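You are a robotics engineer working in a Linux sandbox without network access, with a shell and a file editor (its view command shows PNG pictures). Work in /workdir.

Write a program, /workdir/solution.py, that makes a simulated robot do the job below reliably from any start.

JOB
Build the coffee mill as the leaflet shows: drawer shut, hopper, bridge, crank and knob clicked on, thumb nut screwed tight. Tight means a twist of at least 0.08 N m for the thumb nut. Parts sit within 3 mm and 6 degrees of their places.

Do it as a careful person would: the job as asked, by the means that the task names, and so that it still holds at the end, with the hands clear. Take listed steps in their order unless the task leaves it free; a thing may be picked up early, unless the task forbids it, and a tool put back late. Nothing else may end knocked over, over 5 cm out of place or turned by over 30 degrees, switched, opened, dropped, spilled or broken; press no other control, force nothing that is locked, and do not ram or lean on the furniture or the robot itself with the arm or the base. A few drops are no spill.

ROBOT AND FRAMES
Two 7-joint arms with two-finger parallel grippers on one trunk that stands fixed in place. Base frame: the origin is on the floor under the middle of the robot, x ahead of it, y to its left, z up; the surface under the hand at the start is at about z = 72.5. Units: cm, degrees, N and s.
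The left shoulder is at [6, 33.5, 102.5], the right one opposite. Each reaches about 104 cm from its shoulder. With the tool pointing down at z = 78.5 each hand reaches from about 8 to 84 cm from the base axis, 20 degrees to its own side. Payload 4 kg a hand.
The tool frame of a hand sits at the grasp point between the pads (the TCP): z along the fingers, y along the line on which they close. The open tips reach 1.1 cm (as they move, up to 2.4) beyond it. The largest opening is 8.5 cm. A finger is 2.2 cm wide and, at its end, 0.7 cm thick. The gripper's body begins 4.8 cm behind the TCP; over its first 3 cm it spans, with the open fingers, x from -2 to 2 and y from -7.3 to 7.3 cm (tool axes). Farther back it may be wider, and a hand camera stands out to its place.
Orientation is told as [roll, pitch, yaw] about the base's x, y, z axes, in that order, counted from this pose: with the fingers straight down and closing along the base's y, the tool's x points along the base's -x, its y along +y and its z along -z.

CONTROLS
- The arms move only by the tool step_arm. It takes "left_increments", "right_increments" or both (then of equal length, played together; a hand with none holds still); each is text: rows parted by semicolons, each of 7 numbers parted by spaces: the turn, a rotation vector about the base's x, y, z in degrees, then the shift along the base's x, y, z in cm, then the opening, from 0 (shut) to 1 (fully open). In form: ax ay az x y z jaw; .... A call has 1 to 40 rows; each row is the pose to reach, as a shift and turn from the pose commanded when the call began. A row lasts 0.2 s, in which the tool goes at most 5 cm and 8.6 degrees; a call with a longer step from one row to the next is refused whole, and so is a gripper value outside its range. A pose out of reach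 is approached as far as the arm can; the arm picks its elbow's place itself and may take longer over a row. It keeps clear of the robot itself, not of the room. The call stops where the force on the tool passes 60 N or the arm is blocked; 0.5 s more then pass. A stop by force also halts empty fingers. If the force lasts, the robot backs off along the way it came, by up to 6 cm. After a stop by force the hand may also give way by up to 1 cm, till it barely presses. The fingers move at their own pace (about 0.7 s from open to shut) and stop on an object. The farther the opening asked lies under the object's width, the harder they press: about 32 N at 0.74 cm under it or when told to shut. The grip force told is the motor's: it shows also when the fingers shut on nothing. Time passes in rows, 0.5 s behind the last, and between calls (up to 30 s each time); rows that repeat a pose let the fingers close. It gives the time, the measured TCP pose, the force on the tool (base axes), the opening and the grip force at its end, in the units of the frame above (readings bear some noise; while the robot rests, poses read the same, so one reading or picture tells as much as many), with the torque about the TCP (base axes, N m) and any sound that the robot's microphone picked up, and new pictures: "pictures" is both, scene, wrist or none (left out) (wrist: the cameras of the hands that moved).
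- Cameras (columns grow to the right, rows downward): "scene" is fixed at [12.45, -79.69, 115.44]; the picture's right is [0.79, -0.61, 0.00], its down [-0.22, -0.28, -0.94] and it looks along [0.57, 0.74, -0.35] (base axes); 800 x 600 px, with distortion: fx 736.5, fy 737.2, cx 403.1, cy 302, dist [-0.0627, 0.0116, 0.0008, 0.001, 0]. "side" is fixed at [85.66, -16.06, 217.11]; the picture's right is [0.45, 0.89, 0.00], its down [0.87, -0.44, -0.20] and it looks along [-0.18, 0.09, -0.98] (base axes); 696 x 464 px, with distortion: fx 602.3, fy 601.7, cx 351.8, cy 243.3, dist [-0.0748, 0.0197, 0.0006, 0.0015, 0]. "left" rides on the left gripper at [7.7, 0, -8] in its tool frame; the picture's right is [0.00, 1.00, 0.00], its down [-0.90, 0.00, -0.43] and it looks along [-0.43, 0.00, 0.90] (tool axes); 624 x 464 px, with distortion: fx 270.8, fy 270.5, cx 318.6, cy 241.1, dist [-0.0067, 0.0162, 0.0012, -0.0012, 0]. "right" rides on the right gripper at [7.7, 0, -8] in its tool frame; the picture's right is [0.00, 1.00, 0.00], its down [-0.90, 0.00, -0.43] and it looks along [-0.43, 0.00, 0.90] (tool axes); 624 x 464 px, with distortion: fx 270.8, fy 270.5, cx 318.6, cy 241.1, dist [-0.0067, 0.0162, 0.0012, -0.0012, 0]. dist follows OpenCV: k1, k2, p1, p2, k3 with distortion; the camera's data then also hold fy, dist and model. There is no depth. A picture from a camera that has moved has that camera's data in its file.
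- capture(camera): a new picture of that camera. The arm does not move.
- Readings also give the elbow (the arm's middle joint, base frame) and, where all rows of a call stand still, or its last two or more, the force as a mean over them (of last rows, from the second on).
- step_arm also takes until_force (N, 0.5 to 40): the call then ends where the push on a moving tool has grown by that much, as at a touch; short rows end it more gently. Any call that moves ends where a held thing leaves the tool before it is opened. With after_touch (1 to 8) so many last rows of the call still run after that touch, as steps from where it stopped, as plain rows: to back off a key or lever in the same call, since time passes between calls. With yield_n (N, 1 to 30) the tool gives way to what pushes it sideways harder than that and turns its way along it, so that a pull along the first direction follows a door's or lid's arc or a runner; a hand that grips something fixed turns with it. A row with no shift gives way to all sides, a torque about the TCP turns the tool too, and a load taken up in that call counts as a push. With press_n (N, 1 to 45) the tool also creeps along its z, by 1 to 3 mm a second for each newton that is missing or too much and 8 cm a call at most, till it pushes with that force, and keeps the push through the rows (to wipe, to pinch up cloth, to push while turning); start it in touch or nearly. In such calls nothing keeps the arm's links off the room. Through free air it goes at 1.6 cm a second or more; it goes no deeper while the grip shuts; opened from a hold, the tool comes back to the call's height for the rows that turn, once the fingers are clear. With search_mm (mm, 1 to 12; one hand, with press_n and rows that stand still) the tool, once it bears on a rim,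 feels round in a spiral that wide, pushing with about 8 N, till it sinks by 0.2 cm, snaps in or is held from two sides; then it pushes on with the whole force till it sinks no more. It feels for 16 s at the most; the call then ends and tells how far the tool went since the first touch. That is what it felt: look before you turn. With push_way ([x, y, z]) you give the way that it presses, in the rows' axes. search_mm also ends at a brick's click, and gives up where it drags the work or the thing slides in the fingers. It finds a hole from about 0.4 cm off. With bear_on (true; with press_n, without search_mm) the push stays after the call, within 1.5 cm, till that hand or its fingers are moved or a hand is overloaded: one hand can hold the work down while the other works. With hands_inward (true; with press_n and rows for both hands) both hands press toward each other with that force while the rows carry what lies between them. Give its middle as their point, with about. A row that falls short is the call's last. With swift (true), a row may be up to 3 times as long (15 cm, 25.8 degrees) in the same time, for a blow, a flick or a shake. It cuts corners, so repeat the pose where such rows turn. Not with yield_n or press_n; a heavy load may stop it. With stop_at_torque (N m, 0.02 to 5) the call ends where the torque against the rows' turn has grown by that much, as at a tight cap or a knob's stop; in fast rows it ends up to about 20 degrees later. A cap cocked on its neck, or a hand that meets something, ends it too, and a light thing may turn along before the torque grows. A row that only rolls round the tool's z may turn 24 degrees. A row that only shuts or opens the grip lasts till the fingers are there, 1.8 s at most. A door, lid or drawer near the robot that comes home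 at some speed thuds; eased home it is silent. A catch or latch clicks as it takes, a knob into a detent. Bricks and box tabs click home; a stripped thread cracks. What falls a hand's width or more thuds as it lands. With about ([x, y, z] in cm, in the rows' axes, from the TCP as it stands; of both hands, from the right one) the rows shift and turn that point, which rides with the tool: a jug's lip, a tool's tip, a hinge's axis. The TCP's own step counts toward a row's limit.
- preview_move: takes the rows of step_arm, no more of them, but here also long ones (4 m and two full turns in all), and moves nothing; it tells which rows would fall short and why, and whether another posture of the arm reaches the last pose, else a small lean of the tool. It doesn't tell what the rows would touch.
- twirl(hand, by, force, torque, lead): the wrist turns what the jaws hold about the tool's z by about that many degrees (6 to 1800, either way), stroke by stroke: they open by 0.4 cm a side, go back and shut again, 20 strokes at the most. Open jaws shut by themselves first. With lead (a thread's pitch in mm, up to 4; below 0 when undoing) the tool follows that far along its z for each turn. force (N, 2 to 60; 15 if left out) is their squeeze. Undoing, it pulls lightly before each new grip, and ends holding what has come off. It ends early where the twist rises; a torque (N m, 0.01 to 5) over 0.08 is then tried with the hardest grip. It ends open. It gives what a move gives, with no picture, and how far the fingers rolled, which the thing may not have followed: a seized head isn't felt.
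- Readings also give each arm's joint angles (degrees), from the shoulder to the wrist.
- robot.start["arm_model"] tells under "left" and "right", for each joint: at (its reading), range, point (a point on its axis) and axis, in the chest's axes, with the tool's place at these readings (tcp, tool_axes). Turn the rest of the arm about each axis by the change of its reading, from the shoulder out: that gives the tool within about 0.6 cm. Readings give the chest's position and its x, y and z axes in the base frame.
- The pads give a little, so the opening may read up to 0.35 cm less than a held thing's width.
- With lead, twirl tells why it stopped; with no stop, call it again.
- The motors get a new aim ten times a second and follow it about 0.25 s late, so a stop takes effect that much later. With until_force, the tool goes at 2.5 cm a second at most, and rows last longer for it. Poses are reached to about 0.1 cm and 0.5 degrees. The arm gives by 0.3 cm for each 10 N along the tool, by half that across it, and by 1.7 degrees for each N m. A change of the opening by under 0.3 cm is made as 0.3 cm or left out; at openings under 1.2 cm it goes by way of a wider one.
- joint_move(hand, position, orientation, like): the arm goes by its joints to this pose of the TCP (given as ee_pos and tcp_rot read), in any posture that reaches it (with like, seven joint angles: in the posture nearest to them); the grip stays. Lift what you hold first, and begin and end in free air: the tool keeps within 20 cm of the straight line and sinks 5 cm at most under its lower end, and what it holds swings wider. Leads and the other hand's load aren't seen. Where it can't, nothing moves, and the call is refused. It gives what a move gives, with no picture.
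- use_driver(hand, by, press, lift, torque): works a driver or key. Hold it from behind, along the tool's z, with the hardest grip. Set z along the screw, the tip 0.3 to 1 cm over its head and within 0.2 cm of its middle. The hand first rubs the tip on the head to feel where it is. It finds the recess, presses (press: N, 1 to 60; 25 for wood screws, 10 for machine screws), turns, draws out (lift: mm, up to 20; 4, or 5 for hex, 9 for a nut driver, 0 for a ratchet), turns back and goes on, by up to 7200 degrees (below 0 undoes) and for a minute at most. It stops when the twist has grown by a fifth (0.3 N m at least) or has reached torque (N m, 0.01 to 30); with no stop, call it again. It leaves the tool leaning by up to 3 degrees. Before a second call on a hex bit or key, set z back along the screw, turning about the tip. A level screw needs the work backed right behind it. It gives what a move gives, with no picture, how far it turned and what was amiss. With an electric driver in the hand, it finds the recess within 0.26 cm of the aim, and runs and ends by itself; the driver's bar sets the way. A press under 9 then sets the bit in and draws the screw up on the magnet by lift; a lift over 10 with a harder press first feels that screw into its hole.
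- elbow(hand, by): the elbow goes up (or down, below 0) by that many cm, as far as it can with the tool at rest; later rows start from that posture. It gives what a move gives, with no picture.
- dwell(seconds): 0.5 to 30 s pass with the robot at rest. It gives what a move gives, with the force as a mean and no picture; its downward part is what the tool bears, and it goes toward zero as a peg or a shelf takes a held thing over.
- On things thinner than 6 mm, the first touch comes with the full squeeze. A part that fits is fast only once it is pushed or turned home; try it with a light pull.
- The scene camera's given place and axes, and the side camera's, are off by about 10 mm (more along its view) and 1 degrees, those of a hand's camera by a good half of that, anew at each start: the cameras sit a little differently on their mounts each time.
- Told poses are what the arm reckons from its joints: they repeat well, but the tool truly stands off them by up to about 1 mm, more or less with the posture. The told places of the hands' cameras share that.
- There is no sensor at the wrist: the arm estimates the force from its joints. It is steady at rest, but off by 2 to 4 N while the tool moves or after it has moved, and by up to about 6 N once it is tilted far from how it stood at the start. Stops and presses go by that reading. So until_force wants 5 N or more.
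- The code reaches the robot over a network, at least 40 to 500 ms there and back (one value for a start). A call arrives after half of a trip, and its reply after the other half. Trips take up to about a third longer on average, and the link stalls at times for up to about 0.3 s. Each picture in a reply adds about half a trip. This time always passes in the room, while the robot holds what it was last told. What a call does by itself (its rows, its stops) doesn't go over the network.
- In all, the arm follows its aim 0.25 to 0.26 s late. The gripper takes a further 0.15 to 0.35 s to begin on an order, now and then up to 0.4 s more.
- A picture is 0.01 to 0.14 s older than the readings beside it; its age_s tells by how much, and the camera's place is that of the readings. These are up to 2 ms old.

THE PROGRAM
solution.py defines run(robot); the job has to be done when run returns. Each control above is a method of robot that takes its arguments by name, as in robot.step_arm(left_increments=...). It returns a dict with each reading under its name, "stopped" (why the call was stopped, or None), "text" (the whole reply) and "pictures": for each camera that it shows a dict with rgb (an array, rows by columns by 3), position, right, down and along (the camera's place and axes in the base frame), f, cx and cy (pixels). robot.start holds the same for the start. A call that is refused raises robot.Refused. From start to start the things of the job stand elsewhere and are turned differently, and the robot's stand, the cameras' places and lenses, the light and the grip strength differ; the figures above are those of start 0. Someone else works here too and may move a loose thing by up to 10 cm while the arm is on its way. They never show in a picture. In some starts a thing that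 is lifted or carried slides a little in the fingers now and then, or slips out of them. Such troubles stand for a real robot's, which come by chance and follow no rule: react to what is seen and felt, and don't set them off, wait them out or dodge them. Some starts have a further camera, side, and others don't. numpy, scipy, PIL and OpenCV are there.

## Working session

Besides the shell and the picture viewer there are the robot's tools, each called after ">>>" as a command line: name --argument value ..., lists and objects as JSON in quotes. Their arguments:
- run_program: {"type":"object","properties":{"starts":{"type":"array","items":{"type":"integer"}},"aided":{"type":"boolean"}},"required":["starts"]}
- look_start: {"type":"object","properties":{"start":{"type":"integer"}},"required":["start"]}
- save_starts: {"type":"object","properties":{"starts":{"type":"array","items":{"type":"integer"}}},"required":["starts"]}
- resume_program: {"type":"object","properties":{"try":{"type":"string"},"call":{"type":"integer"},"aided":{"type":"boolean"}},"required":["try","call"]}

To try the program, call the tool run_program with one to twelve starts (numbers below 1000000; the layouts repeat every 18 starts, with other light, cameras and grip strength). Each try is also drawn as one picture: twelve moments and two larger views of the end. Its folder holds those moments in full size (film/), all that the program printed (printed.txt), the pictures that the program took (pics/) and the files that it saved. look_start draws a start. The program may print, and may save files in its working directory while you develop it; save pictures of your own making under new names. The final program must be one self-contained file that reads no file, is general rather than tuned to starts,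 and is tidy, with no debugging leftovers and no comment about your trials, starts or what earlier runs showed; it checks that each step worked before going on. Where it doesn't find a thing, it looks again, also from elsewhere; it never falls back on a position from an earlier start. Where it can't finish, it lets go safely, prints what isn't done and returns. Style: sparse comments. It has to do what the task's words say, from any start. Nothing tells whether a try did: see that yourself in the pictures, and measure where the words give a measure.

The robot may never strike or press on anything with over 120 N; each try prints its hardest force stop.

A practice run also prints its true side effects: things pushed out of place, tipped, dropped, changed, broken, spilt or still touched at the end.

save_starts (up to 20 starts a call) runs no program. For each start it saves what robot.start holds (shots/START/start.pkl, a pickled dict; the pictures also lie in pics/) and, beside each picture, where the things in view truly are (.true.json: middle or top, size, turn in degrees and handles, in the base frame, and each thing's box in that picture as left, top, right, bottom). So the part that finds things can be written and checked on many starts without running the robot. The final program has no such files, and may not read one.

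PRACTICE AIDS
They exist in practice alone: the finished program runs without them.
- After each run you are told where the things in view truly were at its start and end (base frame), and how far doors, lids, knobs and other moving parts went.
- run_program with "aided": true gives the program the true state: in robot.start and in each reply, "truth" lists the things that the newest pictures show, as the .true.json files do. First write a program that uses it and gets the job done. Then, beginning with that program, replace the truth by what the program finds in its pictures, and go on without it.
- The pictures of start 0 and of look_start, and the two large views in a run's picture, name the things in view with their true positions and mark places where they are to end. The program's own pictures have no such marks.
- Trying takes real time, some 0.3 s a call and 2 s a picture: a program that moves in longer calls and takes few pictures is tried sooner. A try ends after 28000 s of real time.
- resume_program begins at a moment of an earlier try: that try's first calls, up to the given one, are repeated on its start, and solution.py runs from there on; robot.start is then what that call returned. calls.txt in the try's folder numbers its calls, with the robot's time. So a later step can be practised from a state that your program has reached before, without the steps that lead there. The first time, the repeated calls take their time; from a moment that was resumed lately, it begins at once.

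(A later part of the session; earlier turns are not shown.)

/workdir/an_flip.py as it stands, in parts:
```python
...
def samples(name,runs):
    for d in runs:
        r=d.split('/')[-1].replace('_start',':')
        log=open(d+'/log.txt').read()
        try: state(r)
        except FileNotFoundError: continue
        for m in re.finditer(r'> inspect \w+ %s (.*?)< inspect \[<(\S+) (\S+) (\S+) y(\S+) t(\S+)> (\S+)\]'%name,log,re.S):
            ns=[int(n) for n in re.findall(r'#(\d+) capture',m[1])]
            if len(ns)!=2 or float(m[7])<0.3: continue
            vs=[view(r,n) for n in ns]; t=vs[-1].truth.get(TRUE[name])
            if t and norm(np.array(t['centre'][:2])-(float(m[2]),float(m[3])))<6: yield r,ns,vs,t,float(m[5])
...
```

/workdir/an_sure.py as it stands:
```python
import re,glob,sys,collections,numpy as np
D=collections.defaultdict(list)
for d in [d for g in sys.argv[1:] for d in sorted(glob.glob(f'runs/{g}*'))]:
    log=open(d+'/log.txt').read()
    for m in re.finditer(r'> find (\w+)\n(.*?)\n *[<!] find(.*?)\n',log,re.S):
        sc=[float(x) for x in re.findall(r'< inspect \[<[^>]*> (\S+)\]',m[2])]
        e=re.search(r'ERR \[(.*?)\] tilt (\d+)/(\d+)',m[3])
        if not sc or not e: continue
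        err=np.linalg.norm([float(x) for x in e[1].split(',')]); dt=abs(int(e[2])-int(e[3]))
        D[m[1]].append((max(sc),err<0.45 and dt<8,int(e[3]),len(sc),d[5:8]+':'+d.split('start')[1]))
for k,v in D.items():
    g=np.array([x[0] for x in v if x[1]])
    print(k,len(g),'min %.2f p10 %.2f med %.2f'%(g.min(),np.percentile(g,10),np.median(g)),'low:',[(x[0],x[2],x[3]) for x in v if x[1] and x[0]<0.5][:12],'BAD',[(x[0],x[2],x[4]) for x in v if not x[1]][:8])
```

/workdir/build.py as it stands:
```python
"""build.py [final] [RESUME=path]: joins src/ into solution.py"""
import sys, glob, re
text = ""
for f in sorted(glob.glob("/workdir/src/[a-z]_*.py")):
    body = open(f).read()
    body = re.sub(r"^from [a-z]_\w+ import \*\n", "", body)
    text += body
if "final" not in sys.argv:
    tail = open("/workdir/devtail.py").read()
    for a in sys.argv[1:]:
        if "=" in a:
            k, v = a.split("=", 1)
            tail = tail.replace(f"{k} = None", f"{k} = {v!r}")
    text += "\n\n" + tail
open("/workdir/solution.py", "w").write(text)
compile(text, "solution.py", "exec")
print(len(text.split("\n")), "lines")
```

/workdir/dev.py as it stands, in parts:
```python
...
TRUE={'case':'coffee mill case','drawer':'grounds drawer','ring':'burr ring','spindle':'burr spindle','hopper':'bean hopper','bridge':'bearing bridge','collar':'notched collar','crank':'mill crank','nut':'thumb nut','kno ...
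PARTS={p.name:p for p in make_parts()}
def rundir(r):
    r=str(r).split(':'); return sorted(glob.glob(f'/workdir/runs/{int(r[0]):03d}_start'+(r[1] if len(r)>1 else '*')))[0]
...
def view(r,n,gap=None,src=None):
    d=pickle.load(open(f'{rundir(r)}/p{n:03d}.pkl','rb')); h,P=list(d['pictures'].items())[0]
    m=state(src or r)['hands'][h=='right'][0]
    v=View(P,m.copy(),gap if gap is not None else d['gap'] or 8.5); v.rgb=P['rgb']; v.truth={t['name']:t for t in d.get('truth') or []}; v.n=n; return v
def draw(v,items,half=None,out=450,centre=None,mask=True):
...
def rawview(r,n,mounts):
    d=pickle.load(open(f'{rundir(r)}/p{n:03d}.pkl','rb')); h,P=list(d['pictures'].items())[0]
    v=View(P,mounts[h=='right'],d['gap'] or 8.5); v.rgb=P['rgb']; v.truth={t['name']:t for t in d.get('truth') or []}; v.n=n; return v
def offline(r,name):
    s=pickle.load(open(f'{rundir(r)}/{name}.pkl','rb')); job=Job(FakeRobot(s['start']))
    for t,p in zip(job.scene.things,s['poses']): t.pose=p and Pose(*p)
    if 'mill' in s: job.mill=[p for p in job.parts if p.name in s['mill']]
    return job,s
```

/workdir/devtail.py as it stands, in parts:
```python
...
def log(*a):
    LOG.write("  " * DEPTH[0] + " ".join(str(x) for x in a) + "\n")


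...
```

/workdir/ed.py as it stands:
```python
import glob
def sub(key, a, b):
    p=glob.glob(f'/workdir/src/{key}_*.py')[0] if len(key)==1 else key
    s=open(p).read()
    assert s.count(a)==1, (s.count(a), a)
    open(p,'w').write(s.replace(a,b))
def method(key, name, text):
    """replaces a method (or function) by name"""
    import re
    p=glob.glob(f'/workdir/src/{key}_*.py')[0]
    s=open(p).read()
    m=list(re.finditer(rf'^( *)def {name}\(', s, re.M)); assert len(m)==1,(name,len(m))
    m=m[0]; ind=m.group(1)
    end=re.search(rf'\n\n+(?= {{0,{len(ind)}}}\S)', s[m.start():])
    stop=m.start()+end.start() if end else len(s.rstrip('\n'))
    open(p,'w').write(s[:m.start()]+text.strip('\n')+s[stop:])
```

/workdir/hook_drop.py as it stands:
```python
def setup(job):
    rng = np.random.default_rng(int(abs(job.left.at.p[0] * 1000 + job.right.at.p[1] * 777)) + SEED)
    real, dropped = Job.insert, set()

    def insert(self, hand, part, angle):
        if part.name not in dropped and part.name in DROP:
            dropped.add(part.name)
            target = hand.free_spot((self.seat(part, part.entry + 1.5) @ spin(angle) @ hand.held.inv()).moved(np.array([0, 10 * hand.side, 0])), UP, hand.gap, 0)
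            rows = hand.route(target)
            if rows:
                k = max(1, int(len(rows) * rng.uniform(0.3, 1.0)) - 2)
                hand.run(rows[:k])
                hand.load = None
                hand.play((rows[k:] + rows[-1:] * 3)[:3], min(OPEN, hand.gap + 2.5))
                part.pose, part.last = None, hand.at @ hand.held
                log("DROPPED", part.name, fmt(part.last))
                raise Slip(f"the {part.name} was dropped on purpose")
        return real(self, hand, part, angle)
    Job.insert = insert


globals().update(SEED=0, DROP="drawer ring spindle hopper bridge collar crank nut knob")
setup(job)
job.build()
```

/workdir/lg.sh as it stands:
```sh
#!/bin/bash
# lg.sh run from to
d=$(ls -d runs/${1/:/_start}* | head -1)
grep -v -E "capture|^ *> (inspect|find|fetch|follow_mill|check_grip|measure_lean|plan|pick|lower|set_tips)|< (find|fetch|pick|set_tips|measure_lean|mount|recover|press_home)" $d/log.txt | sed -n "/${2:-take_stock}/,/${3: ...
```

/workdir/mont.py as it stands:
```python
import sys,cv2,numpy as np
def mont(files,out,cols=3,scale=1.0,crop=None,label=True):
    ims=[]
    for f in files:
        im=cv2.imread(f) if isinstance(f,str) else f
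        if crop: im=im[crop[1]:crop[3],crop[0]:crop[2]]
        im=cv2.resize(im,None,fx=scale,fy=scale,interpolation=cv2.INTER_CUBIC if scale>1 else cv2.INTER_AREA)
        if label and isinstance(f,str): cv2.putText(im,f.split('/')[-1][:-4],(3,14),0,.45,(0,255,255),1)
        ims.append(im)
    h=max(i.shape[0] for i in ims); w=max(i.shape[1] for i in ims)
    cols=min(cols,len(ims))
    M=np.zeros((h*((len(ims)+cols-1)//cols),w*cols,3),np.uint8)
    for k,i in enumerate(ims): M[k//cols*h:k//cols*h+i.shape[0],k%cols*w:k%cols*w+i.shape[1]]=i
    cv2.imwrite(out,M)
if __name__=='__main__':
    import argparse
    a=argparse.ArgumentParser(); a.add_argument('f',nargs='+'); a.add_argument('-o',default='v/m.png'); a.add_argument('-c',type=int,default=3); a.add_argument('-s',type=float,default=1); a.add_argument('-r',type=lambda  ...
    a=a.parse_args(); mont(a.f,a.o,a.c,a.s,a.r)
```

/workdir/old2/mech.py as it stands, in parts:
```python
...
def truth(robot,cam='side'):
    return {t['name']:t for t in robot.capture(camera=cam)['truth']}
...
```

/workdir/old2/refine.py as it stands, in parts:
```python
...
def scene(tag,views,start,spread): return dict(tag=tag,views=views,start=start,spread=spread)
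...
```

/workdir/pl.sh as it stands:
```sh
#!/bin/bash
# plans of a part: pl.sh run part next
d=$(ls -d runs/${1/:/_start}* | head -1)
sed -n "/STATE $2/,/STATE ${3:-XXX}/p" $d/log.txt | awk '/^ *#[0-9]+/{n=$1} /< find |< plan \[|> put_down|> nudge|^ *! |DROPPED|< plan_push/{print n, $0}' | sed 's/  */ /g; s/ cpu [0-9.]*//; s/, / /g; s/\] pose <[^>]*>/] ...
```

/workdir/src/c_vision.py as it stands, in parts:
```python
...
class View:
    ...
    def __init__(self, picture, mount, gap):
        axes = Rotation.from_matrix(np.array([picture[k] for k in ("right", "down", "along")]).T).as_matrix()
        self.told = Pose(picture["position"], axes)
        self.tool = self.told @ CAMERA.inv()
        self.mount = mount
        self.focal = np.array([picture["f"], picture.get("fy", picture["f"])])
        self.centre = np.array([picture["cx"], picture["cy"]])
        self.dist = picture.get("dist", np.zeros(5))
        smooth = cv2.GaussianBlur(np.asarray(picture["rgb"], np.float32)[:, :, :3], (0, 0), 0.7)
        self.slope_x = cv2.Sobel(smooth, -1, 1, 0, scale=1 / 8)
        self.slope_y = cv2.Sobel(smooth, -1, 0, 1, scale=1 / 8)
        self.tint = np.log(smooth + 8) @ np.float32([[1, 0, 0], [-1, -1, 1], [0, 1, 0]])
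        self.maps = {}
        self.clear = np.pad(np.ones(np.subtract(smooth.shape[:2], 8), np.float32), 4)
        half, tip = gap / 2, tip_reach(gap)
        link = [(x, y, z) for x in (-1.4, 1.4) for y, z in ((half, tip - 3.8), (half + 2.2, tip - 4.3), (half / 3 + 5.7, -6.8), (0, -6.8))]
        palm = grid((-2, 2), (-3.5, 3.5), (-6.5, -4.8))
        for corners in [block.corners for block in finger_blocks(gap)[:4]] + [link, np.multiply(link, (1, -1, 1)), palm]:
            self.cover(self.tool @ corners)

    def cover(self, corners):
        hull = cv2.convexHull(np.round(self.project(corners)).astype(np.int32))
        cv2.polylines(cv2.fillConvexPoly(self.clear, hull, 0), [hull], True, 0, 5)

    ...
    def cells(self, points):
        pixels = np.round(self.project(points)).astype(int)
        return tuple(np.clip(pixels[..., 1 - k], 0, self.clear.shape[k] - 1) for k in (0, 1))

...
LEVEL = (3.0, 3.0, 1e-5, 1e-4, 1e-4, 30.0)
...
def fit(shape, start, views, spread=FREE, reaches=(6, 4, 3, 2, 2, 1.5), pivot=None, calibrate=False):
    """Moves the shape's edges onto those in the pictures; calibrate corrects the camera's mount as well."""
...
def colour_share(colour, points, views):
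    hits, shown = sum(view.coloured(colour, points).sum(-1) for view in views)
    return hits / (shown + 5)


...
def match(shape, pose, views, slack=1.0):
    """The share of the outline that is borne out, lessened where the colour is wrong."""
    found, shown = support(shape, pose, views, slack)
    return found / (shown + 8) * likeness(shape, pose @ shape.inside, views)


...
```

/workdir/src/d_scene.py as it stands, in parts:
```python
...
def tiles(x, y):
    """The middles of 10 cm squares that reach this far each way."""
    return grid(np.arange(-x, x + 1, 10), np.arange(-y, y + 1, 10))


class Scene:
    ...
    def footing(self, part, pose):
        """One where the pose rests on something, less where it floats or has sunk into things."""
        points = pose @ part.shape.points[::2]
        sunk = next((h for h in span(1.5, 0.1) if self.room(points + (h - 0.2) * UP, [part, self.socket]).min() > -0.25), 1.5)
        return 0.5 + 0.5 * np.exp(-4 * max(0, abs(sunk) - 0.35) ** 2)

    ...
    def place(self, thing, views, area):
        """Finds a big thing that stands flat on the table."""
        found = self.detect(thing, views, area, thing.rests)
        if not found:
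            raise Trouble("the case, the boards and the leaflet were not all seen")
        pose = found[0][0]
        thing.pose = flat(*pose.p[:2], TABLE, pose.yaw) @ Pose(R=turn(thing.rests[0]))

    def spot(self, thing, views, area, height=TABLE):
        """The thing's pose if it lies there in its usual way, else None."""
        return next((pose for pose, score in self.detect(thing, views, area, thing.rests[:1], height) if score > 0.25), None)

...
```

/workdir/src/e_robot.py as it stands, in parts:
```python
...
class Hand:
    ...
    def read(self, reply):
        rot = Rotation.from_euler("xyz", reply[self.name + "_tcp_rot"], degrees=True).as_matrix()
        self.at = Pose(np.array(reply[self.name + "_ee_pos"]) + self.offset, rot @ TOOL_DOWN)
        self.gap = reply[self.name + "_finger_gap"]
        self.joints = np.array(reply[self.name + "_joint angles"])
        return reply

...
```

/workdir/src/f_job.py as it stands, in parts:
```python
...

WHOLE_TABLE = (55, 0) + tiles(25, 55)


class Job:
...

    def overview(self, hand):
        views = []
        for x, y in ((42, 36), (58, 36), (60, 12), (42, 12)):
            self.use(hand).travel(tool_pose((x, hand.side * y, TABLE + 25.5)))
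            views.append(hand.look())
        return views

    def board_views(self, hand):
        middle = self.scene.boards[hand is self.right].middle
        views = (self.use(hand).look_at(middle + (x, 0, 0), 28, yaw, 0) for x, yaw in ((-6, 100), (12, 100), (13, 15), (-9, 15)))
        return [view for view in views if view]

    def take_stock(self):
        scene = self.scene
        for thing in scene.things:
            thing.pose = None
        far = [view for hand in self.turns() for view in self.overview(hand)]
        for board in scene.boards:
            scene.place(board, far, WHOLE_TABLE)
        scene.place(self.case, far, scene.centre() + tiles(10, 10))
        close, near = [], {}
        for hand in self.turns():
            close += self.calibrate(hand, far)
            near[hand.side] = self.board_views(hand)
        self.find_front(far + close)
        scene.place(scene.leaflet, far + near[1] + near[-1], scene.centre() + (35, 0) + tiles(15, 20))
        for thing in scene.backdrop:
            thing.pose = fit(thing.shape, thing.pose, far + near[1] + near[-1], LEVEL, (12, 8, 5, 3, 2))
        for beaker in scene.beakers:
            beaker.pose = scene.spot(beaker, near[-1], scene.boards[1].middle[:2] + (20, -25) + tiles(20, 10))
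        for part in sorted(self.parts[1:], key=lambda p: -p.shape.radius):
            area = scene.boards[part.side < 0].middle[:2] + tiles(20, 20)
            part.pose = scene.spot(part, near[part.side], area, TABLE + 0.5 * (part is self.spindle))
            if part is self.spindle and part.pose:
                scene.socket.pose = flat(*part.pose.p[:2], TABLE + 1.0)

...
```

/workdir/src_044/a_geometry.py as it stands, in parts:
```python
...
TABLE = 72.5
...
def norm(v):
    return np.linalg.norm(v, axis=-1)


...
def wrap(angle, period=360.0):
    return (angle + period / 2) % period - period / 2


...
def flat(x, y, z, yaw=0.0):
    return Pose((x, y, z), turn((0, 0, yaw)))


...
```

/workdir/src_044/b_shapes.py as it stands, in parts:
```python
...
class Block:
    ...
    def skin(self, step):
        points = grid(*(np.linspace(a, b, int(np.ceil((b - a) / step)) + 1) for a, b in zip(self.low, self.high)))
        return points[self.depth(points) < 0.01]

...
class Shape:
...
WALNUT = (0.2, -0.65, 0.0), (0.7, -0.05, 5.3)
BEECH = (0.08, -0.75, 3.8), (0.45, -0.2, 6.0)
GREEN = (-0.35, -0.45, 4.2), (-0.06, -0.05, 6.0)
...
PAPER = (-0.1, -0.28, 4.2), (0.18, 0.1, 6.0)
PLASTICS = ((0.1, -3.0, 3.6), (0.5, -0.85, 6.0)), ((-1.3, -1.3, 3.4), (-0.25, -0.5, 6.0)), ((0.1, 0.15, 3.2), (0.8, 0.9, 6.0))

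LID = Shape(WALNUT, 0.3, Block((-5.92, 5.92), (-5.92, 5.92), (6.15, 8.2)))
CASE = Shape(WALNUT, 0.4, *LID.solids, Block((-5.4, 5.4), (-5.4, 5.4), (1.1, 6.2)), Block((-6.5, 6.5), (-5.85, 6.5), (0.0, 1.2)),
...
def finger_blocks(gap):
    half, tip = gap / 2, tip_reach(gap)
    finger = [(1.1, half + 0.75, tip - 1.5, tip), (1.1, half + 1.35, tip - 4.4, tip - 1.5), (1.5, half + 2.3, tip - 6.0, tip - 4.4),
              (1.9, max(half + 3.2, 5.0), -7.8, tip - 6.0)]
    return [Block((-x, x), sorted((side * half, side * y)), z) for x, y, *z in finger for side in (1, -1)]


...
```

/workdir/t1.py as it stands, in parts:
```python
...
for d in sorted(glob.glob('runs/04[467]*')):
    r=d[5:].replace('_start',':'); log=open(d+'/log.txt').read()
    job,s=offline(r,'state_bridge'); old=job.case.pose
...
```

```bash
cd /workdir; export OMP_NUM_THREADS=1; python - <<'E'
from ed import *
sub('b','''BEECH = (''','''GLOSSY_WALNUT = (0.08, -0.65, 0.0), (0.7, 0.0, 5.3)
BEECH = (''')
sub('b','LID = Shape(WALNUT','LID = Shape(GLOSSY_WALNUT')
E
cat > an_col.py <<'E'
from dev import *
import re,collections
D=collections.defaultdict(list)
for d in [d for g in sys.argv[1:] for d in sorted(glob.glob(f'runs/{g}*'))]:
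    r=d[5:].replace('_start',':'); log=open(d+'/log.txt').read(); seen=set()
    for m in re.finditer(r'> inspect \w+ (\w+) (.*?)< inspect \[<(\S+) (\S+) (\S+) y(\S+) t(\S+)> (\S+)\]',log,re.S):
        name=m[1]; ns=[int(n) for n in re.findall(r'#(\d+) capture',m[2])]
        if name in seen or float(m[8])<0.35 or (float(m[7])>8 and name!='knob') or not ns: continue
        seen.add(name); vs=[view(r,n) for n in ns]; shape=PARTS[name].shape
        pose=flat(*map(float,m.groups()[2:6]))
        if name=='knob':
            t=vs[-1].truth.get(TRUE[name])
            if not t: continue
            pts=np.array(t['centre'])+np.random.default_rng(0).uniform(-.5,.5,(40,3))
        else: pts=pose@shape.inside
        t=np.concatenate([w.tint[w.cells(pts)] for w in vs])
        D[name].append((round(float(colour_share(shape.colour,pts,vs)),2),float(m[8]),r,np.percentile(t,[25,75],axis=0).T.round(2).tolist()))
for k,v in D.items():
    v.sort(); print(k,PARTS[k].shape.colour,len(v),'med',v[len(v)//2][0]); [print('    ',x) for x in v[:2]]
E
python an_col.py 035 037 042 044 046 047
```

```text
drawer ((0.08, -0.75, 3.8), (0.45, -0.2, 6.0)) 24 med 0.78
     (0.58, 0.55, '037:75', [[0.33, 0.48], [-0.56, -0.38], [4.02, 4.89]])
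     (0.58, 0.59, '046:91', [[0.38, 0.48], [-0.6, -0.43], [4.32, 5.07]])
spindle ((-0.2, -0.75, 0.0), (0.4, 0.2, 4.75)) 23 med 0.59
     (0.51, 0.5, '046:91', [[0.2, 0.24], [-0.27, -0.22], [4.13, 5.06]])
     (0.52, 0.64, '042:82', [[0.14, 0.17], [-0.26, -0.22], [4.19, 4.96]])
hopper ((-0.1, -3.0, 3.0), (0.7, -0.55, 6.0)) 15 med 0.93
     (0.89, 0.58, '035:56', [[0.24, 0.4], [-1.3, -1.0], [3.7, 4.38]])
     (0.92, 0.6, '046:91', [[0.29, 0.37], [-1.25, -0.91], [3.73, 4.31]])
bridge ((-0.2, -0.36, 0.0), (0.22, 0.2, 4.75)) 23 med 0.93
     (0.35, 0.54, '046:91', [[0.21, 0.25], [-0.23, -0.13], [3.46, 3.97]])
     (0.67, 0.66, '037:75', [[0.14, 0.23], [-0.19, -0.1], [3.78, 4.04]])
collar ((-0.1, -3.0, 3.0), (0.7, -0.55, 6.0)) 20 med 0.94
     (0.51, 0.75, '037:90', [[0.02, 0.25], [-0.91, -0.17], [4.68, 5.47]])
     (0.56, 0.75, '037:77', [[0.02, 0.26], [-0.98, -0.24], [4.65, 5.51]])
ring ((-0.2, -0.75, 0.0), (0.4, 0.2, 4.75)) 19 med 0.93
     (0.47, 0.35, '047:104', [[0.07, 0.09], [-0.13, -0.12], [4.3, 5.36]])
     (0.53, 0.72, '047:105', [[0.11, 0.14], [-0.23, -0.14], [4.32, 4.97]])
crank ((-0.2, -0.36, 0.0), (0.22, 0.2, 4.75)) 21 med 0.87
     (0.78, 0.69, '035:57', [[0.08, 0.13], [-0.14, -0.05], [3.67, 4.0]])
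     (0.79, 0.75, '047:107', [[-0.1, -0.05], [-0.04, 0.05], [4.08, 4.31]])
nut ((-0.1, -3.0, 3.0), (0.7, -0.55, 6.0)) 16 med 0.94
     (0.74, 0.7, '037:77', [[0.08, 0.25], [-1.16, -0.6], [4.51, 5.2]])
     (0.79, 0.66, '046:96', [[0.19, 0.29], [-1.21, -0.85], [4.47, 5.18]])
knob ((0.08, -0.75, 3.8), (0.45, -0.2, 6.0)) 18 med 0.94
     (0.89, 0.59, '037:76', [[0.32, 0.35], [-0.54, -0.45], [4.0, 4.26]])
     (0.94, 0.53, '037:90', [[0.2, 0.23], [-0.38, -0.31], [4.76, 5.01]])
```

```bash
cd /workdir; export OMP_NUM_THREADS=1; cat > an_wb.py <<'E'
from dev import *
import re,collections
D=collections.defaultdict(list)
def grey(v):
    pts=np.concatenate([b.skin(0.5) for b in finger_blocks(8.5)[2:6]])
    m=(v.clear==0); m[:8]=m[-8:]=0; m[:,:8]=m[:,-8:]=0
    m=cv2.erode(m.astype(np.uint8),np.ones((15,15)))>0
    return np.median(v.tint[m],0)
for d in [d for g in sys.argv[1:] for d in sorted(glob.glob(f'runs/{g}*'))]:
    r=d[5:].replace('_start',':'); log=open(d+'/log.txt').read(); seen=set()
    for m in re.finditer(r'> inspect \w+ (\w+) (.*?)< inspect \[<(\S+) (\S+) (\S+) y(\S+) t(\S+)> (\S+)\]',log,re.S):
        name=m[1]; ns=[int(n) for n in re.findall(r'#(\d+) capture',m[2])]
        if name in seen or float(m[8])<0.45 or (float(m[7])>8 and name!='knob') or not ns: continue
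        seen.add(name); vs=[view(r,n) for n in ns]; shape=PARTS[name].shape
        pose=flat(*map(float,m.groups()[2:6]))
        if name=='knob':
            t=vs[-1].truth.get(TRUE[name])
            if not t: continue
            pts=np.array(t['centre'])+np.random.default_rng(0).uniform(-.5,.5,(40,3))
        else: pts=pose@shape.inside
        for w in vs: D[name].append(np.r_[np.median(w.tint[w.cells(pts)],0),grey(w)])
for k,v in D.items():
    v=np.array(v); print(k,len(v),'raw',v[:,:3].mean(0),v[:,:3].std(0),'grey',v[:,3:].mean(0),v[:,3:].std(0),'diff sd',(v[:,:3]-v[:,3:]).std(0),'slope',np.array([np.polyfit(v[:,3+i],v[:,i],1)[0] for i in range(3)]))
pickle.dump(dict(D),open('wb.pkl','wb'))
E
python an_wb.py 035 037 042 044 046 047
```

```text
drawer 48 raw [ 0.3  -0.41  4.47] [0.05 0.06 0.16] grey [ 0.11 -0.12  3.78] [0.05 0.07 0.24] diff sd [0.04 0.05 0.2 ] slope [0.58 0.63 0.39]
spindle 42 raw [ 0.12 -0.18  4.53] [0.04 0.05 0.2 ] grey [ 0.11 -0.12  3.84] [0.05 0.06 0.19] diff sd [0.02 0.03 0.34] slope [ 0.78  0.67 -0.51]
hopper 30 raw [ 0.34 -1.26  4.09] [0.04 0.11 0.12] grey [ 0.09 -0.15  3.67] [0.03 0.05 0.19] diff sd [0.04 0.13 0.22] slope [ 0.28 -0.37  0.02]
bridge 46 raw [ 0.1  -0.08  3.85] [0.05 0.05 0.14] grey [ 0.12 -0.14  3.81] [0.05 0.07 0.19] diff sd [0.03 0.04 0.22] slope [0.72 0.59 0.1 ]
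collar 40 raw [ 0.22 -0.92  4.9 ] [0.09 0.23 0.39] grey [ 0.07 -0.18  3.72] [0.04 0.06 0.2 ] diff sd [0.09 0.24 0.43] slope [ 0.63 -0.31  0.05]
ring 38 raw [ 0.14 -0.21  4.27] [0.05 0.06 0.17] grey [ 0.12 -0.14  3.8 ] [0.05 0.06 0.2 ] diff sd [0.02 0.04 0.23] slope [0.79 0.82 0.19]
crank 42 raw [ 0.03 -0.02  4.08] [0.04 0.04 0.2 ] grey [ 0.08 -0.15  3.67] [0.04 0.06 0.21] diff sd [0.03 0.06 0.26] slope [0.68 0.26 0.22]
nut 32 raw [ 0.25 -1.05  4.59] [0.05 0.11 0.25] grey [ 0.07 -0.17  3.69] [0.04 0.06 0.21] diff sd [0.04 0.12 0.29] slope [0.83 0.11 0.25]
knob 36 raw [ 0.24 -0.42  4.79] [0.05 0.07 0.28] grey [ 0.07 -0.16  3.71] [0.05 0.06 0.21] diff sd [0.03 0.08 0.21] slope [0.87 0.39 0.92]
```

```bash
cd /workdir; export OMP_NUM_THREADS=1; python - <<'E'
from ed import *
sub('c','''            self.cover(self.tool @ corners)

''','''            self.cover(self.tool @ corners)
        fingers = cv2.erode(np.uint8(self.clear == 0), np.ones((15, 15), np.uint8), borderValue=0) > 0
        self.tint -= np.float32((np.median(self.tint[fingers], 0) - FINGERS) * WHITE_BALANCE)

''')
sub('b','''PLASTICS =''','''FINGERS, WHITE_BALANCE = np.array([0.095, -0.14, 3.75]), np.array([0.7, 0.5, 0.0])
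PLASTICS =''')
E
cat > an_stock.py <<'E'
from dev import *
import re, c_vision, d_scene
if 'off' in sys.argv: c_vision.WHITE_BALANCE=np.zeros(3)
for d in [d for g in sys.argv[1:] if g!='off' for d in sorted(glob.glob(f'runs/{g}*'))]:
    r=d[5:].replace('_start',':'); log=open(d+'/log.txt').read(); log=log[:log.index('< take_stock')]
    job,s=offline(r,'state_drawer'); truth={}
    groups={k:[[int(n) for n in re.findall(r'#(\d+) capture',m)] for m in re.findall(rf'> {k} .*?< {k}',log,re.S)] for k in ('overview','board_views','calibrate')}
    def load(hand,k):
        vs=[rawview(r,n,[h.mount for h in job.hands]) for n in groups[k].pop(0)]
        for v in vs: truth.update(v.truth)
        return vs
    order=[m for m in re.findall(r'> (?:overview|calibrate) (\w+)',log)]
    seq=iter([order[:2],order[2:4]])
    job.turns=lambda: [getattr(job,n) for n in next(seq)]
    job.use=lambda h:h; job.overview=lambda h:load(h,'overview'); job.board_views=lambda h:load(h,'board_views')
    for h in job.hands: h.survey=lambda *a,h=h:load(h,'calibrate')
    sc=[]; det=job.scene.detect
    def detect(thing,*a):
        f=det(thing,*a); sc.append((thing,f[0][1] if f else 0,next((s for p,s in f if norm(p@thing.shape.middle-f[0][0]@thing.shape.middle)>4),0))); return f
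    job.scene.detect=detect
    job.take_stock()
    out=[]
    for t,a,b in sc:
        n=getattr(t,'name','') or ('B' if t in job.scene.boards else 'L' if t is job.scene.leaflet else 'k')
        tr=truth.get(TRUE.get(n)); bad='' if not tr else '?' if not t.pose else '!' if norm(t.middle-tr['centre'])>1.5 else ''
        out.append(f'{n[:3]}{a*100:.0f}/{b*100:.0f}{bad}')
    print(r,' '.join(out),flush=True)
E
(python an_stock.py 044 046 047 > v/on.txt 2>&1 &) ; python an_stock.py off 044 046 047 > v/off.txt 2>&1; sleep 20; paste -d'\n' v/off.txt v/on.txt
```

```text
Still running in the background as job /tmp/bash_jobs.1000/278aef2ea2dd (pid 10259).
```

```bash
cat /tmp/bash_jobs.1000/278aef2ea2dd/stdout | cut -c1-200
```

```text
044:80 B64/38 B34/25 cas40/18 L76/48 k69/29 k75/27 k13/5 dra60/22 hop34/7 spi65/21 bri63/20 cra66/35 rin72/24 kno43/23 col69/36 nut64/0
044:80 B64/38 B34/25 cas40/18 L76/47 k69/29 k75/27 k13/4 dra60/22 hop34/7 spi65/23 bri63/21 cra66/35 rin72/25 kno43/23 col69/36 nut63/0
044:85 B56/41 B42/31 cas42/17 L76/35 k70/29 k74/23 k7/1 dra52/23 hop63/8 spi55/21 bri57/43 cra48/30 rin62/31 kno51/0 col39/33 nut62/0
044:85 B56/41 B42/31 cas42/17 L76/35 k70/29 k74/23 k7/1 dra52/19 hop63/8 spi55/21 bri57/43 cra48/32 rin62/31 kno51/0 col39/33 nut62/0
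046:91 B59/29 B48/38 cas36/20 L57/50 k70/28 k75/29 k47/10 dra57/19 hop34/11 spi63/27 bri26/22! cra62/24 rin73/43 kno48/0 col77/33 nut71/13
046:91 B58/30 B48/38 cas36/20 L57/53 k70/28 k75/18 k47/10 dra57/23 hop34/11 spi63/27 bri59/35 cra62/23 rin74/43 kno48/0 col77/33 nut71/13
046:92 B49/33 B59/41 cas42/19 L76/41 k69/25 k72/43 k59/27 dra62/24 hop60/7 spi49/21 bri47/47! cra45/19 rin62/44 kno50/30 col73/33 nut67/5
046:92 B49/32 B59/41 cas42/19 L76/42 k69/25 k72/43 k59/27 dra62/24 hop60/7 spi49/21 bri47/39 cra45/18 rin62/48 kno50/30 col73/33 nut67/0
046:96 B45/30 B58/38 cas34/17 L68/34 k69/29 k76/31 k70/23 dra63/18 hop38/5 spi58/25 bri62/38 cra63/22 rin32/28 kno45/29 col69/34 nut59/0
046:96 B45/30 B58/38 cas34/18 L68/34 k69/29 k76/32 k69/23 dra63/18 hop38/5 spi58/23 bri62/38 cra63/22 rin32/28 kno45/28 col69/34 nut59/0
047:101 B49/41 B44/30 cas34/20 L73/38 k74/25 k80/30 k58/12 dra62/21 hop69/14 spi63/27 bri66/26 cra61/27 rin72/23 kno56/32 col71/42 nut66/26
047:101 B49/32 B44/30 cas34/20 L73/37 k74/25 k80/30 k58/12 dra62/21 hop69/12 spi63/26 bri66/26 cra61/27 rin72/23 kno56/32 col71/42 nut66/26
047:104 B57/42 B55/41 cas41/15 L74/39 k74/26 k78/48 k58/48 dra64/21 hop67/8 spi62/24 bri50/28 cra62/30 rin69/28 kno56/39 col74/29 nut40/24
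047:104 B57/42 B55/41 cas41/16 L74/41 k75/26 k77/49 k64/48 dra64/21 hop66/8 spi62/23 bri50/28 cra62/30 rin68/28 kno56/39 col74/29 nut40/24
047:105 B44/27 B57/35 cas33/17 L76/43 k77/28 k79/42 k68/26 dra35/21 hop32/9 spi60/24 bri45/42! cra65/22 rin67/15 kno52/37 col82/33 nut78/0
047:105 B44/27 B57/35 cas33/15 L76/41 k77/28 k79/36 k68/28 dra35/21 hop32/9 spi60/24 bri46/45! cra65/16 rin67/15 kno52/28 col82/33 nut79/0
047:106 B46/40 B41/29 cas32/16 L60/46 k77/37 k77/38 k64/11 dra61/29 hop46/11 spi64/26 bri62/27 cra66/20 rin65/37 kno53/33 col75/35 nut42/0
047:106 B46/40 B41/29 cas37/16 L59/46 k77/37 k77/38 k64/11 dra61/29 hop47/11 spi64/26 bri62/27 cra67/23 rin65/37 kno53/33 col75/35 nut42/0
047:107 B52/37 B46/30 cas31/15 L68/41 k74/28 k73/25 k63/38 dra61/22 hop28/9 spi66/28 bri65/39 cra71/22 rin40/26 kno30/0 col40/38 nut79/0
047:107 B52/37 B46/27 cas32/17 L68/41 k74/28 k73/24 k63/38 dra61/22 hop29/9 spi66/28 bri65/39 cra71/24 rin39/24 kno30/0 col39/37 nut79/0
047:97 B45/33 B46/23 cas33/19 L81/54 k76/24 k78/30 k59/6 dra49/23 hop39/9 spi63/22 bri57/25 cra70/31 rin69/44 kno58/0 col67/39 nut68/0
047:97 B45/33 B46/22 cas33/19 L81/54 k76/24 k78/30 k59/6 dra49/23 hop39/9 spi63/22 bri57/25 cra70/31 rin69/44 kno58/0 col67/39 nut68/0
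```

```bash
cd /workdir; export OMP_NUM_THREADS=1; cat > t1.py <<'E'
from dev import *
import re
for r in sys.argv[1:]:
    d=rundir(r); log=open(d+'/log.txt').read(); log=log[:log.index('< take_stock')]
    job,s=offline(r,'state_drawer'); true=[b.pose for b in job.scene.boards]
    G={k:[int(n) for m in re.findall(rf'> {k} .*?< {k}',log,re.S) for n in re.findall(r'#(\d+) capture',m)] for k in ('overview','board_views')}
    for t in job.scene.things: t.pose=None
    far=[rawview(r,n,[np.zeros(6)]*2) for n in G['overview']]
    for b,p0 in zip(job.scene.boards,true):
        f=job.scene.detect(b,far,WHOLE_TABLE,b.rests)
        print(r,' | '.join(f"{(p.p-p0.p)[:2].round(1)} {wrap(p.yaw-p0.yaw,180):.0f} {sc:.2f} {match(b.shape,fit(b.shape,flat(*p.p[:2],TABLE,p.yaw),far,LEVEL,(8,5,3,2)),far,3):.2f} c{colour_share(b.shape.colour,p@b.shape.inside,far):.2f}" for p,sc in f[:3]),flush=True)
E
python t1.py 47:106 47:101 44:80 46:91 47:107
```

```text
47:106 [ 0.4 -0.6] -0 0.46 0.61 c0.78 | [ 38.1 -24.4] -85 0.40 0.54 c0.78 | [ 38.8 -37.1] 90 0.38 0.54 c0.69
47:106 [ 0.2 -0.5] 0 0.41 0.58 c0.90 | [ 4. -5.] 89 0.29 0.38 c0.70 | [-10.8   0.4] -1 0.28 0.36 c0.75
47:101 [0.5 0.2] 1 0.49 0.65 c0.76 | [4.2 4.3] -89 0.32 0.45 c0.74 | [-10.2   3.5] 90 0.30 0.39 c0.53
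47:101 [-0.3  0.8] -1 0.44 0.58 c0.79 | [-11.4   2.2] -1 0.30 0.40 c0.73 | [-4.9 -2.9] 88 0.29 0.49 c0.66
44:80 [-0.8 -0.4] 0 0.64 0.76 c0.68 | [ 30.2 -22. ] 90 0.38 0.52 c0.61 | [ 30.7 -20.7] -87 0.37 0.52 c0.67
44:80 [-0.   0.8] -0 0.34 0.47 c0.82 | [ 4.2 -3.8] -89 0.25 0.38 c0.60 | [ 3.4 -4.6] -86 0.21 0.36 c0.63
46:91 [-0.2  0.1] 1 0.58 0.66 c0.49 | [  5.1 -26.6] -1 0.30 0.41 c0.47 | [  3.8 -24.8] 88 0.26 0.39 c0.50
46:91 [-0.6  0.7] -0 0.48 0.63 c0.88 | [-4.6 -3.2] 89 0.38 0.46 c0.75 | [-4.6 -3.2] 89 0.38 0.46 c0.68
47:107 [0.  0.4] 0 0.52 0.67 c0.87 | [ 37.2 -27.1] -5 0.37 0.52 c0.76 | [ 33.6 -22.9] 86 0.36 0.52 c0.71
47:107 [-0.7 -0.3] 0 0.46 0.57 c0.96 | [ 3.2 -1.4] 88 0.30 0.44 c0.72 | [ 4.6 -1.6] 89 0.27 0.40 c0.63
```

```bash
cd /workdir; export OMP_NUM_THREADS=1; python - <<'E'
from ed import *
sub('f','''WHOLE_TABLE = (55, 0) + tiles(25, 55)
''','''WHOLE_TABLE, MID_TABLE = (55, 0) + tiles(25, 55), (55, 0) + tiles(15, 45)
''')
sub('f','scene.place(board, far, WHOLE_TABLE)','scene.place(board, far, MID_TABLE)')
sub('d','if score > 0.25), None)','if score > 0.2), None)')
E
./pl.sh 047:106 collar crank; ./lg.sh 047:106 "STATE collar" "! mount" 150 | tail -8; ./pl.sh 047:97 crank nut; ./pl.sh 047:105 drawer hopper; ./pl.sh 047:105 bridge collar
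```

```text
#242 < find pose <46.12 -28.50 73.30 y-21.9 t0.0> ERR [-0.18 -0.1 0.0] tilt 0/0
#242 < plan [right collar H2.9 <0.00 0.00 2.56 y0.0 t180.0> <48.05 4.64 86.40 y-50.0 t0.0>]
#247 ! pick: the fingers did not get hold of the collar
#247 ! fetch: the fingers did not get hold of the collar
#247 ! mount: the fingers did not get hold of the collar
#272 < find pose <51.08 -25.01 73.30 y8.7 t0.0> ERR [-0.12 -0.11 0.0] tilt 0/0
#272 < plan [right collar H2.9 <0.00 0.00 2.56 y0.0 t180.0> <48.06 4.56 86.40 y9.6 t0.0>]
 < plan [right collar H2.9 <0.00 0.00 2.56 y0.0 t180.0> <48.05 4.64 86.40 y-50.0 t0.0>] pose <46.12 -28.50 73.30 y-21.9 t0.0>
 #243 right 1 [45.97 -28.95 80.45] [-0.5 -0.1 -134.7] F [-0.6 -0.6 0.8] gap 4.68 
 #244 right 16 [46.21 -28.47 80.82] [0.4 -0.2 -22.1] F [-0.5 0.2 1.2] gap 4.68 
 #246 right 7 [('uf' 8)] [46.32 -28.46 75.95] [-0.1 0.1 -22.1] F [-1.1 -0.1 2.0] gap 4.68 
 #247 right 1 [46.33 -28.47 75.97] [-0.1 0.1 -21.7] F [-1.1 -0.3 1.2] gap 0.0 
 ! pick: the fingers did not get hold of the collar
 ! fetch: the fingers did not get hold of the collar
! mount: the fingers did not get hold of the collar
#296 < find pose <67.22 -31.65 73.30 y12.2 t0.0> ERR [0.1 -0.05 0.0] tilt 0/0
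#296 < plan [right crank H1.92 <0.00 0.00 2.61 y0.0 t180.0> <62.32 -3.99 87.30 y-89.8 t0.0>]
#303 ! insert: the crank slipped out of the fingers
#303 ! fetch: the crank slipped out of the fingers
#303 ! mount: the crank slipped out of the fingers
#320 < find pose <63.34 -16.44 72.87 y-53.7 t4.6> ERR [0.16 -0.07 0.01] tilt 5/5
#320 < plan [right crank H1.92 <0.60 0.00 2.93 y0.0 t165.0> <62.33 -3.98 87.30 y-90.0 t0.0>]
#327 ! insert: the crank slipped out of the fingers
#327 ! fetch: the crank slipped out of the fingers
#327 ! mount: the crank slipped out of the fingers
#344 < find pose <61.71 -15.21 73.63 y-50.9 t93.9> ERR [0.11 -0.04 0.06] tilt 94/94
#344 < plan [right crank H0.64 <7.70 -2.06 2.42 y-90.0 t90.0> <67.12 -23.23 75.05 y-30.0 t15.0>]
#350 > put_down right <67.12 -23.23 75.05 y-30.0 t15.0>
#365 < find pose <67.46 -23.27 73.30 y-28.8 t0.0> ERR [0.16 -0.07 0.0] tilt 0/0
#365 < plan [right crank H1.92 <0.00 0.00 2.61 y0.0 t180.0> <62.34 -3.98 87.30 y-90.0 t0.0>]
#86 < find pose <52.54 25.87 73.13 y-102.4 t6.7> ERR [-0.01 -0.05 -0.05] tilt 7/8
#86 < plan [left drawer H7.4 <0.00 1.60 2.70 y0.0 t180.0> <49.14 2.56 73.70 y-89.5 t0.0>]
#118 < find pose <74.23 40.12 73.14 y11.8 t0.8> ERR [-0.09 0.01 -0.16] tilt 1/0
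#118 < plan [left ring H4.06 <0.00 0.00 4.34 y0.0 t180.0> <61.08 2.68 79.00 y50.6 t0.0>]
#195 < find pose <72.38 32.04 73.50 y-26.9 t0.3> ERR [-0.12 0.01 -0.03] tilt 0/0
#195 < plan [left spindle H0.98 <0.00 0.00 9.42 y0.0 t180.0> <61.10 2.67 78.20 y30.5 t0.0>]
#324 < find pose <49.79 49.94 72.86 y158.3 t4.7> ERR [-0.09 -0.05 -0.1] tilt 5/5
#324 < plan [left bridge H2.14 <0.00 0.00 2.95 y0.0 t180.0> <61.21 2.87 84.40 y90.5 t0.0>]
```

```bash
cd /workdir; sed -n '/STATE ring/,/STATE hopper/p' runs/047_start105/log.txt | grep -E "STATE|< inspect|< find|< measure|< lower|! " | sed 's/  */ /g' | cut -c1-130; python an_sure.py 046 047
```

```text
STATE ring at call 114
 < inspect [<74.23 40.12 73.14 y11.8 t0.8> 0.72] pose <74.24 40.10 73.22 y10.3 t0.9> cpu 1.0
 < find pose <74.23 40.12 73.14 y11.8 t0.8> ERR [-0.09, 0.01, -0.16] tilt 1/0 cpu 1.0
 < lower True pose <74.23 40.12 73.14 y11.8 t0.8> cpu 0.0
 < measure 0.09 pose <61.07 2.60 78.75 y-109.2 t0.2> seat <61.10 2.67 78.70 y-89.5 t0.0> ERR [-0.13, -0.0, 0.05] tilt 0/0 cpu 0.6
STATE spindle at call 137
 < inspect [<72.41 32.04 73.51 y2.4 t0.2> 0.41] pose <72.40 32.06 73.49 y-0.7 t0.1> cpu 1.3
 < inspect [<53.88 51.93 73.05 y-177.5 t94.2> 0.18] pose <72.40 32.06 73.49 y-0.7 t0.1> cpu 1.7
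 < inspect [<50.10 48.70 73.84 y-22.5 t92.4> 0.21] pose <72.40 32.06 73.49 y-0.7 t0.1> cpu 1.5
 < inspect [<72.38 32.04 73.50 y-26.9 t0.3> 0.62] pose <72.40 32.06 73.49 y-0.7 t0.1> cpu 1.6
 < find pose <72.38 32.04 73.50 y-26.9 t0.3> ERR [-0.12, 0.01, -0.03] tilt 0/0 cpu 35.4
 < lower True pose <72.38 32.04 73.50 y-26.9 t0.3> cpu 0.0
 < measure_lean [<61.12 2.71 77.90 y-89.3 t0.3> 0.54] cpu 0.2
 < measure 0.00 pose <61.12 2.71 77.90 y-89.3 t0.3> seat <61.12 2.71 77.90 y-89.3 t0.0> ERR [-0.11, 0.02, -0.03] tilt 0/0 cpu 0.9
STATE hopper at call 214
drawer 9 min 0.58 p10 0.59 med 0.61 low: [] BAD []
ring 9 min 0.62 p10 0.63 med 0.67 low: [] BAD []
spindle 9 min 0.44 p10 0.44 med 0.48 low: [(0.46, 0, 1), (0.44, 0, 1), (0.47, 0, 1), (0.44, 0, 1), (0.48, 0, 1), (0.49, 0, 1)] BAD []
hopper 10 min 0.54 p10 0.54 med 0.66 low: [] BAD []
bridge 10 min 0.54 p10 0.58 med 0.63 low: [] BAD []
collar 10 min 0.59 p10 0.61 med 0.74 low: [] BAD [(0.61, 180, '046:92')]
crank 12 min 0.60 p10 0.65 med 0.70 low: [] BAD []
nut 12 min 0.60 p10 0.63 med 0.67 low: [] BAD []
knob 12 min 0.53 p10 0.54 med 0.59 low: [] BAD []
```

```bash
cd /workdir; export OMP_NUM_THREADS=1; sed -n '/STATE collar/,/STATE crank/p' runs/046_start92/log.txt | grep -E "> inspect|capture|< inspect" | sed 's/  */ /g' | cut -c1-70 | tr '\n' ';'; echo;  sed -n '/STATE spindle/,/STATE hopper/p' runs/047_start105/log.txt | grep -A14 -E "> inspect" | grep -E "> inspect|capture|best_fit" | sed 's/  */ /g' | cut -c1-70 | tr '\n' ';'
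```

```text
 > inspect right collar <55.33 -19.43 73.16 y-7.0 t0.4>; #256 capture right t=None; #258 capture right t=None; < inspect [<55.26 -19.36 73.38 y-27.7 t0.5> 0.66] pose <55.33 -19.43 ; #261 capture right t=None; #266 capture right t=None; #271 capture left t=None; #273 capture left t=None; #278 capture right t=None; #280 capture right t=None; #282 capture right t=None; > inspect right collar <56.46 -6.69 72.59 y-14.3 t0.5>; #284 capture right t=None; #286 capture right t=None; < inspect [<56.41 -6.75 72.50 y9.2 t0.0> 0.61] cpu 1.2; #289 capture right t=None; #294 capture right t=None; #296 capture right t=None; #303 capture right t=None; #305 capture right t=None;
 > inspect left spindle <72.40 32.06 73.49 y-0.7 t0.1>; #139 capture left t=None; #141 capture left t=None; best_fit <72.41 32.04 73.51 y2.4 t0.2> 0.64; best_fit <72.40 32.05 73.51 y1.2 t0.2> 0.63; best_fit <80.08 34.02 74.71 y-178.6 t94.5> 0.16; best_fit <70.30 31.26 74.92 y14.8 t106.9> 0.25; #143 capture left t=None; #145 capture left t=None; > inspect left spindle <44.05 50.67 73.88 y9.4 t97.5>; #149 capture left t=None; #151 capture left t=None; best_fit <43.58 52.07 72.77 y28.0 t93.4> 0.23; best_fit <48.69 50.18 72.21 y4.3 t9.7> 0.23; best_fit <53.88 51.93 73.05 y-177.5 t94.2> 0.26; best_fit <44.23 52.32 71.94 y-16.5 t87.9> 0.27; > inspect left spindle <48.82 48.09 74.67 y2.0 t94.9>; #153 capture left t=None; #155 capture left t=None; best_fit <50.10 48.70 73.84 y-22.5 t92.4> 0.23; best_fit <53.41 48.55 72.28 y-1.1 t5.5> 0.15; best_fit <51.34 48.73 74.68 y6.3 t103.9> 0.23; best_fit <60.37 48.94 74.02 y166.6 t94.4> 0.20; #157 capture left t=None; #159 capture left t=None; > inspect left spindle <72.45 32.00 73.46 y8.4 t0.2>; #193 capture left t=None; #195 capture left t=None; best_fit <72.40 32.03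 73.49 y-18.3 t0.2> 0.63; best_fit <72.38 32.04 73.50 y-26.9 t0.3> 0.62; best_fit <80.81 33.73 73.51 y-179.1 t91.5> 0.18; best_fit <70.21 31.34 75.24 y15.5 t105.1> 0.25;
```

```bash
cd /workdir; export OMP_NUM_THREADS=1; python - <<'E'
from ed import *
sub('d','''        points = pose @ part.shape.points[::2]
        sunk''','''        if self.socket.pose and norm(pose.p - self.socket.pose.p) < 0.6:
            return 1.0
        points = pose @ part.shape.points[::2]
        sunk''')
E
cat > t1.py <<'E'
from dev import *
rows=[]
for ns in ((256,258,261,266),(284,286,289,296)):
    ims=[]
    for n in ns:
        v=view('46:92',n); t=v.truth['notched collar']; print(n,t)
        c=np.array(t['centre']); h=2.0*270/norm(c-v.told.p)
        ims.append(draw(v,[],half=h,out=330,centre=c,mask=False))
    rows.append(np.hstack(ims))
cv2.imwrite('v/m.png',np.vstack(rows))
E
python t1.py
```

```text
256 {'name': 'notched collar', 'centre': [55.4, -19.2, 73.7], 'size': [3.0, 2.9, 0.8], 'yaw': -27.0, 'tilt': 0, 'foot_top_z': [73.3, 74.1]}
258 {'name': 'notched collar', 'centre': [55.4, -19.2, 73.7], 'size': [3.0, 2.9, 0.8], 'yaw': -27.0, 'tilt': 0, 'foot_top_z': [73.3, 74.1]}
261 {'name': 'notched collar', 'centre': [55.4, -19.2, 73.7], 'size': [3.0, 2.9, 0.8], 'yaw': -27.0, 'tilt': 0, 'foot_top_z': [73.3, 74.1]}
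266 {'name': 'notched collar', 'centre': [61.8, -7.0, 90.9], 'size': [3.0, 2.9, 0.8], 'yaw': -69.0, 'tilt': 0, 'foot_top_z': [90.5, 91.3]}
284 {'name': 'notched collar', 'centre': [56.5, -6.6, 72.9], 'size': [3.0, 2.9, 0.8], 'yaw': -11.0, 'tilt': 180, 'foot_top_z': [72.5, 73.3]}
286 {'name': 'notched collar', 'centre': [56.5, -6.6, 72.9], 'size': [3.0, 2.9, 0.8], 'yaw': -11.0, 'tilt': 180, 'foot_top_z': [72.5, 73.3]}
289 {'name': 'notched collar', 'centre': [56.5, -6.6, 72.9], 'size': [3.0, 2.9, 0.8], 'yaw': -11.0, 'tilt': 180, 'foot_top_z': [72.5, 73.3]}
296 {'name': 'notched collar', 'centre': [61.7, 3.2, 90.9], 'size': [3.0, 2.9, 0.8], 'yaw': 11.0, 'tilt': 180, 'foot_top_z': [90.5, 91.3]}
```

View /workdir/v/m.png

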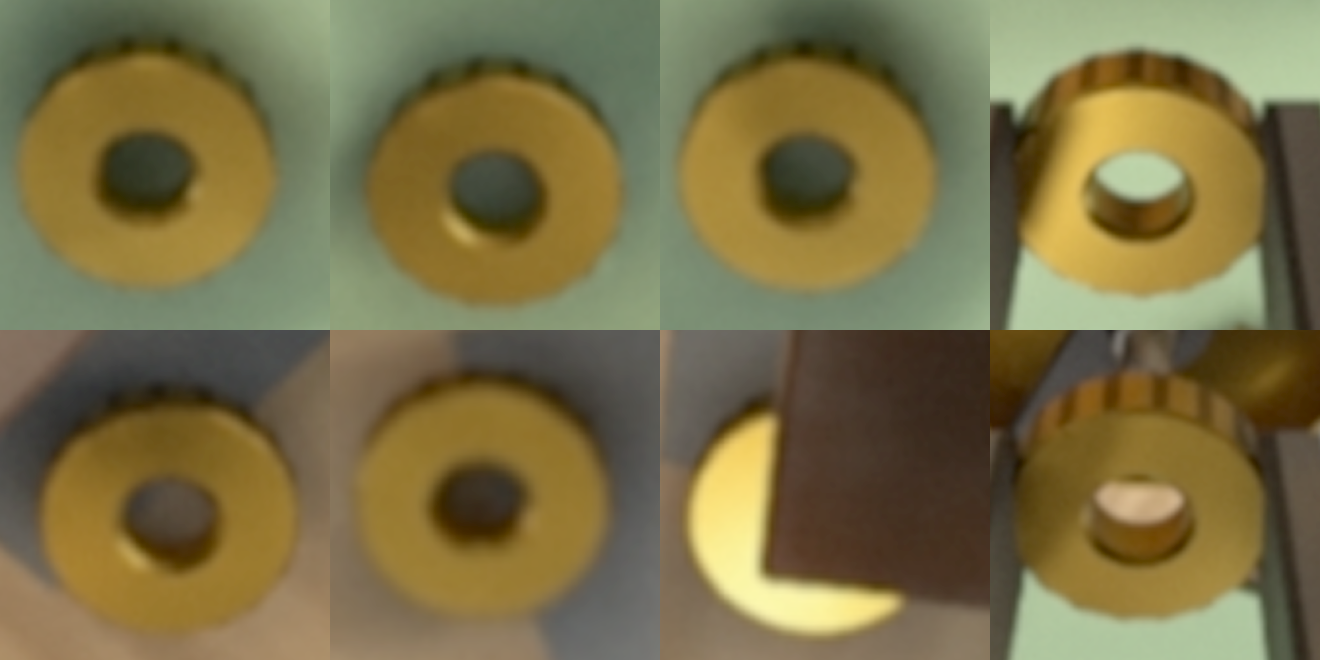

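```bash
cd /workdir; python build.py HOOK=/workdir/hook_drop.py
```

```text
1715 lines
```

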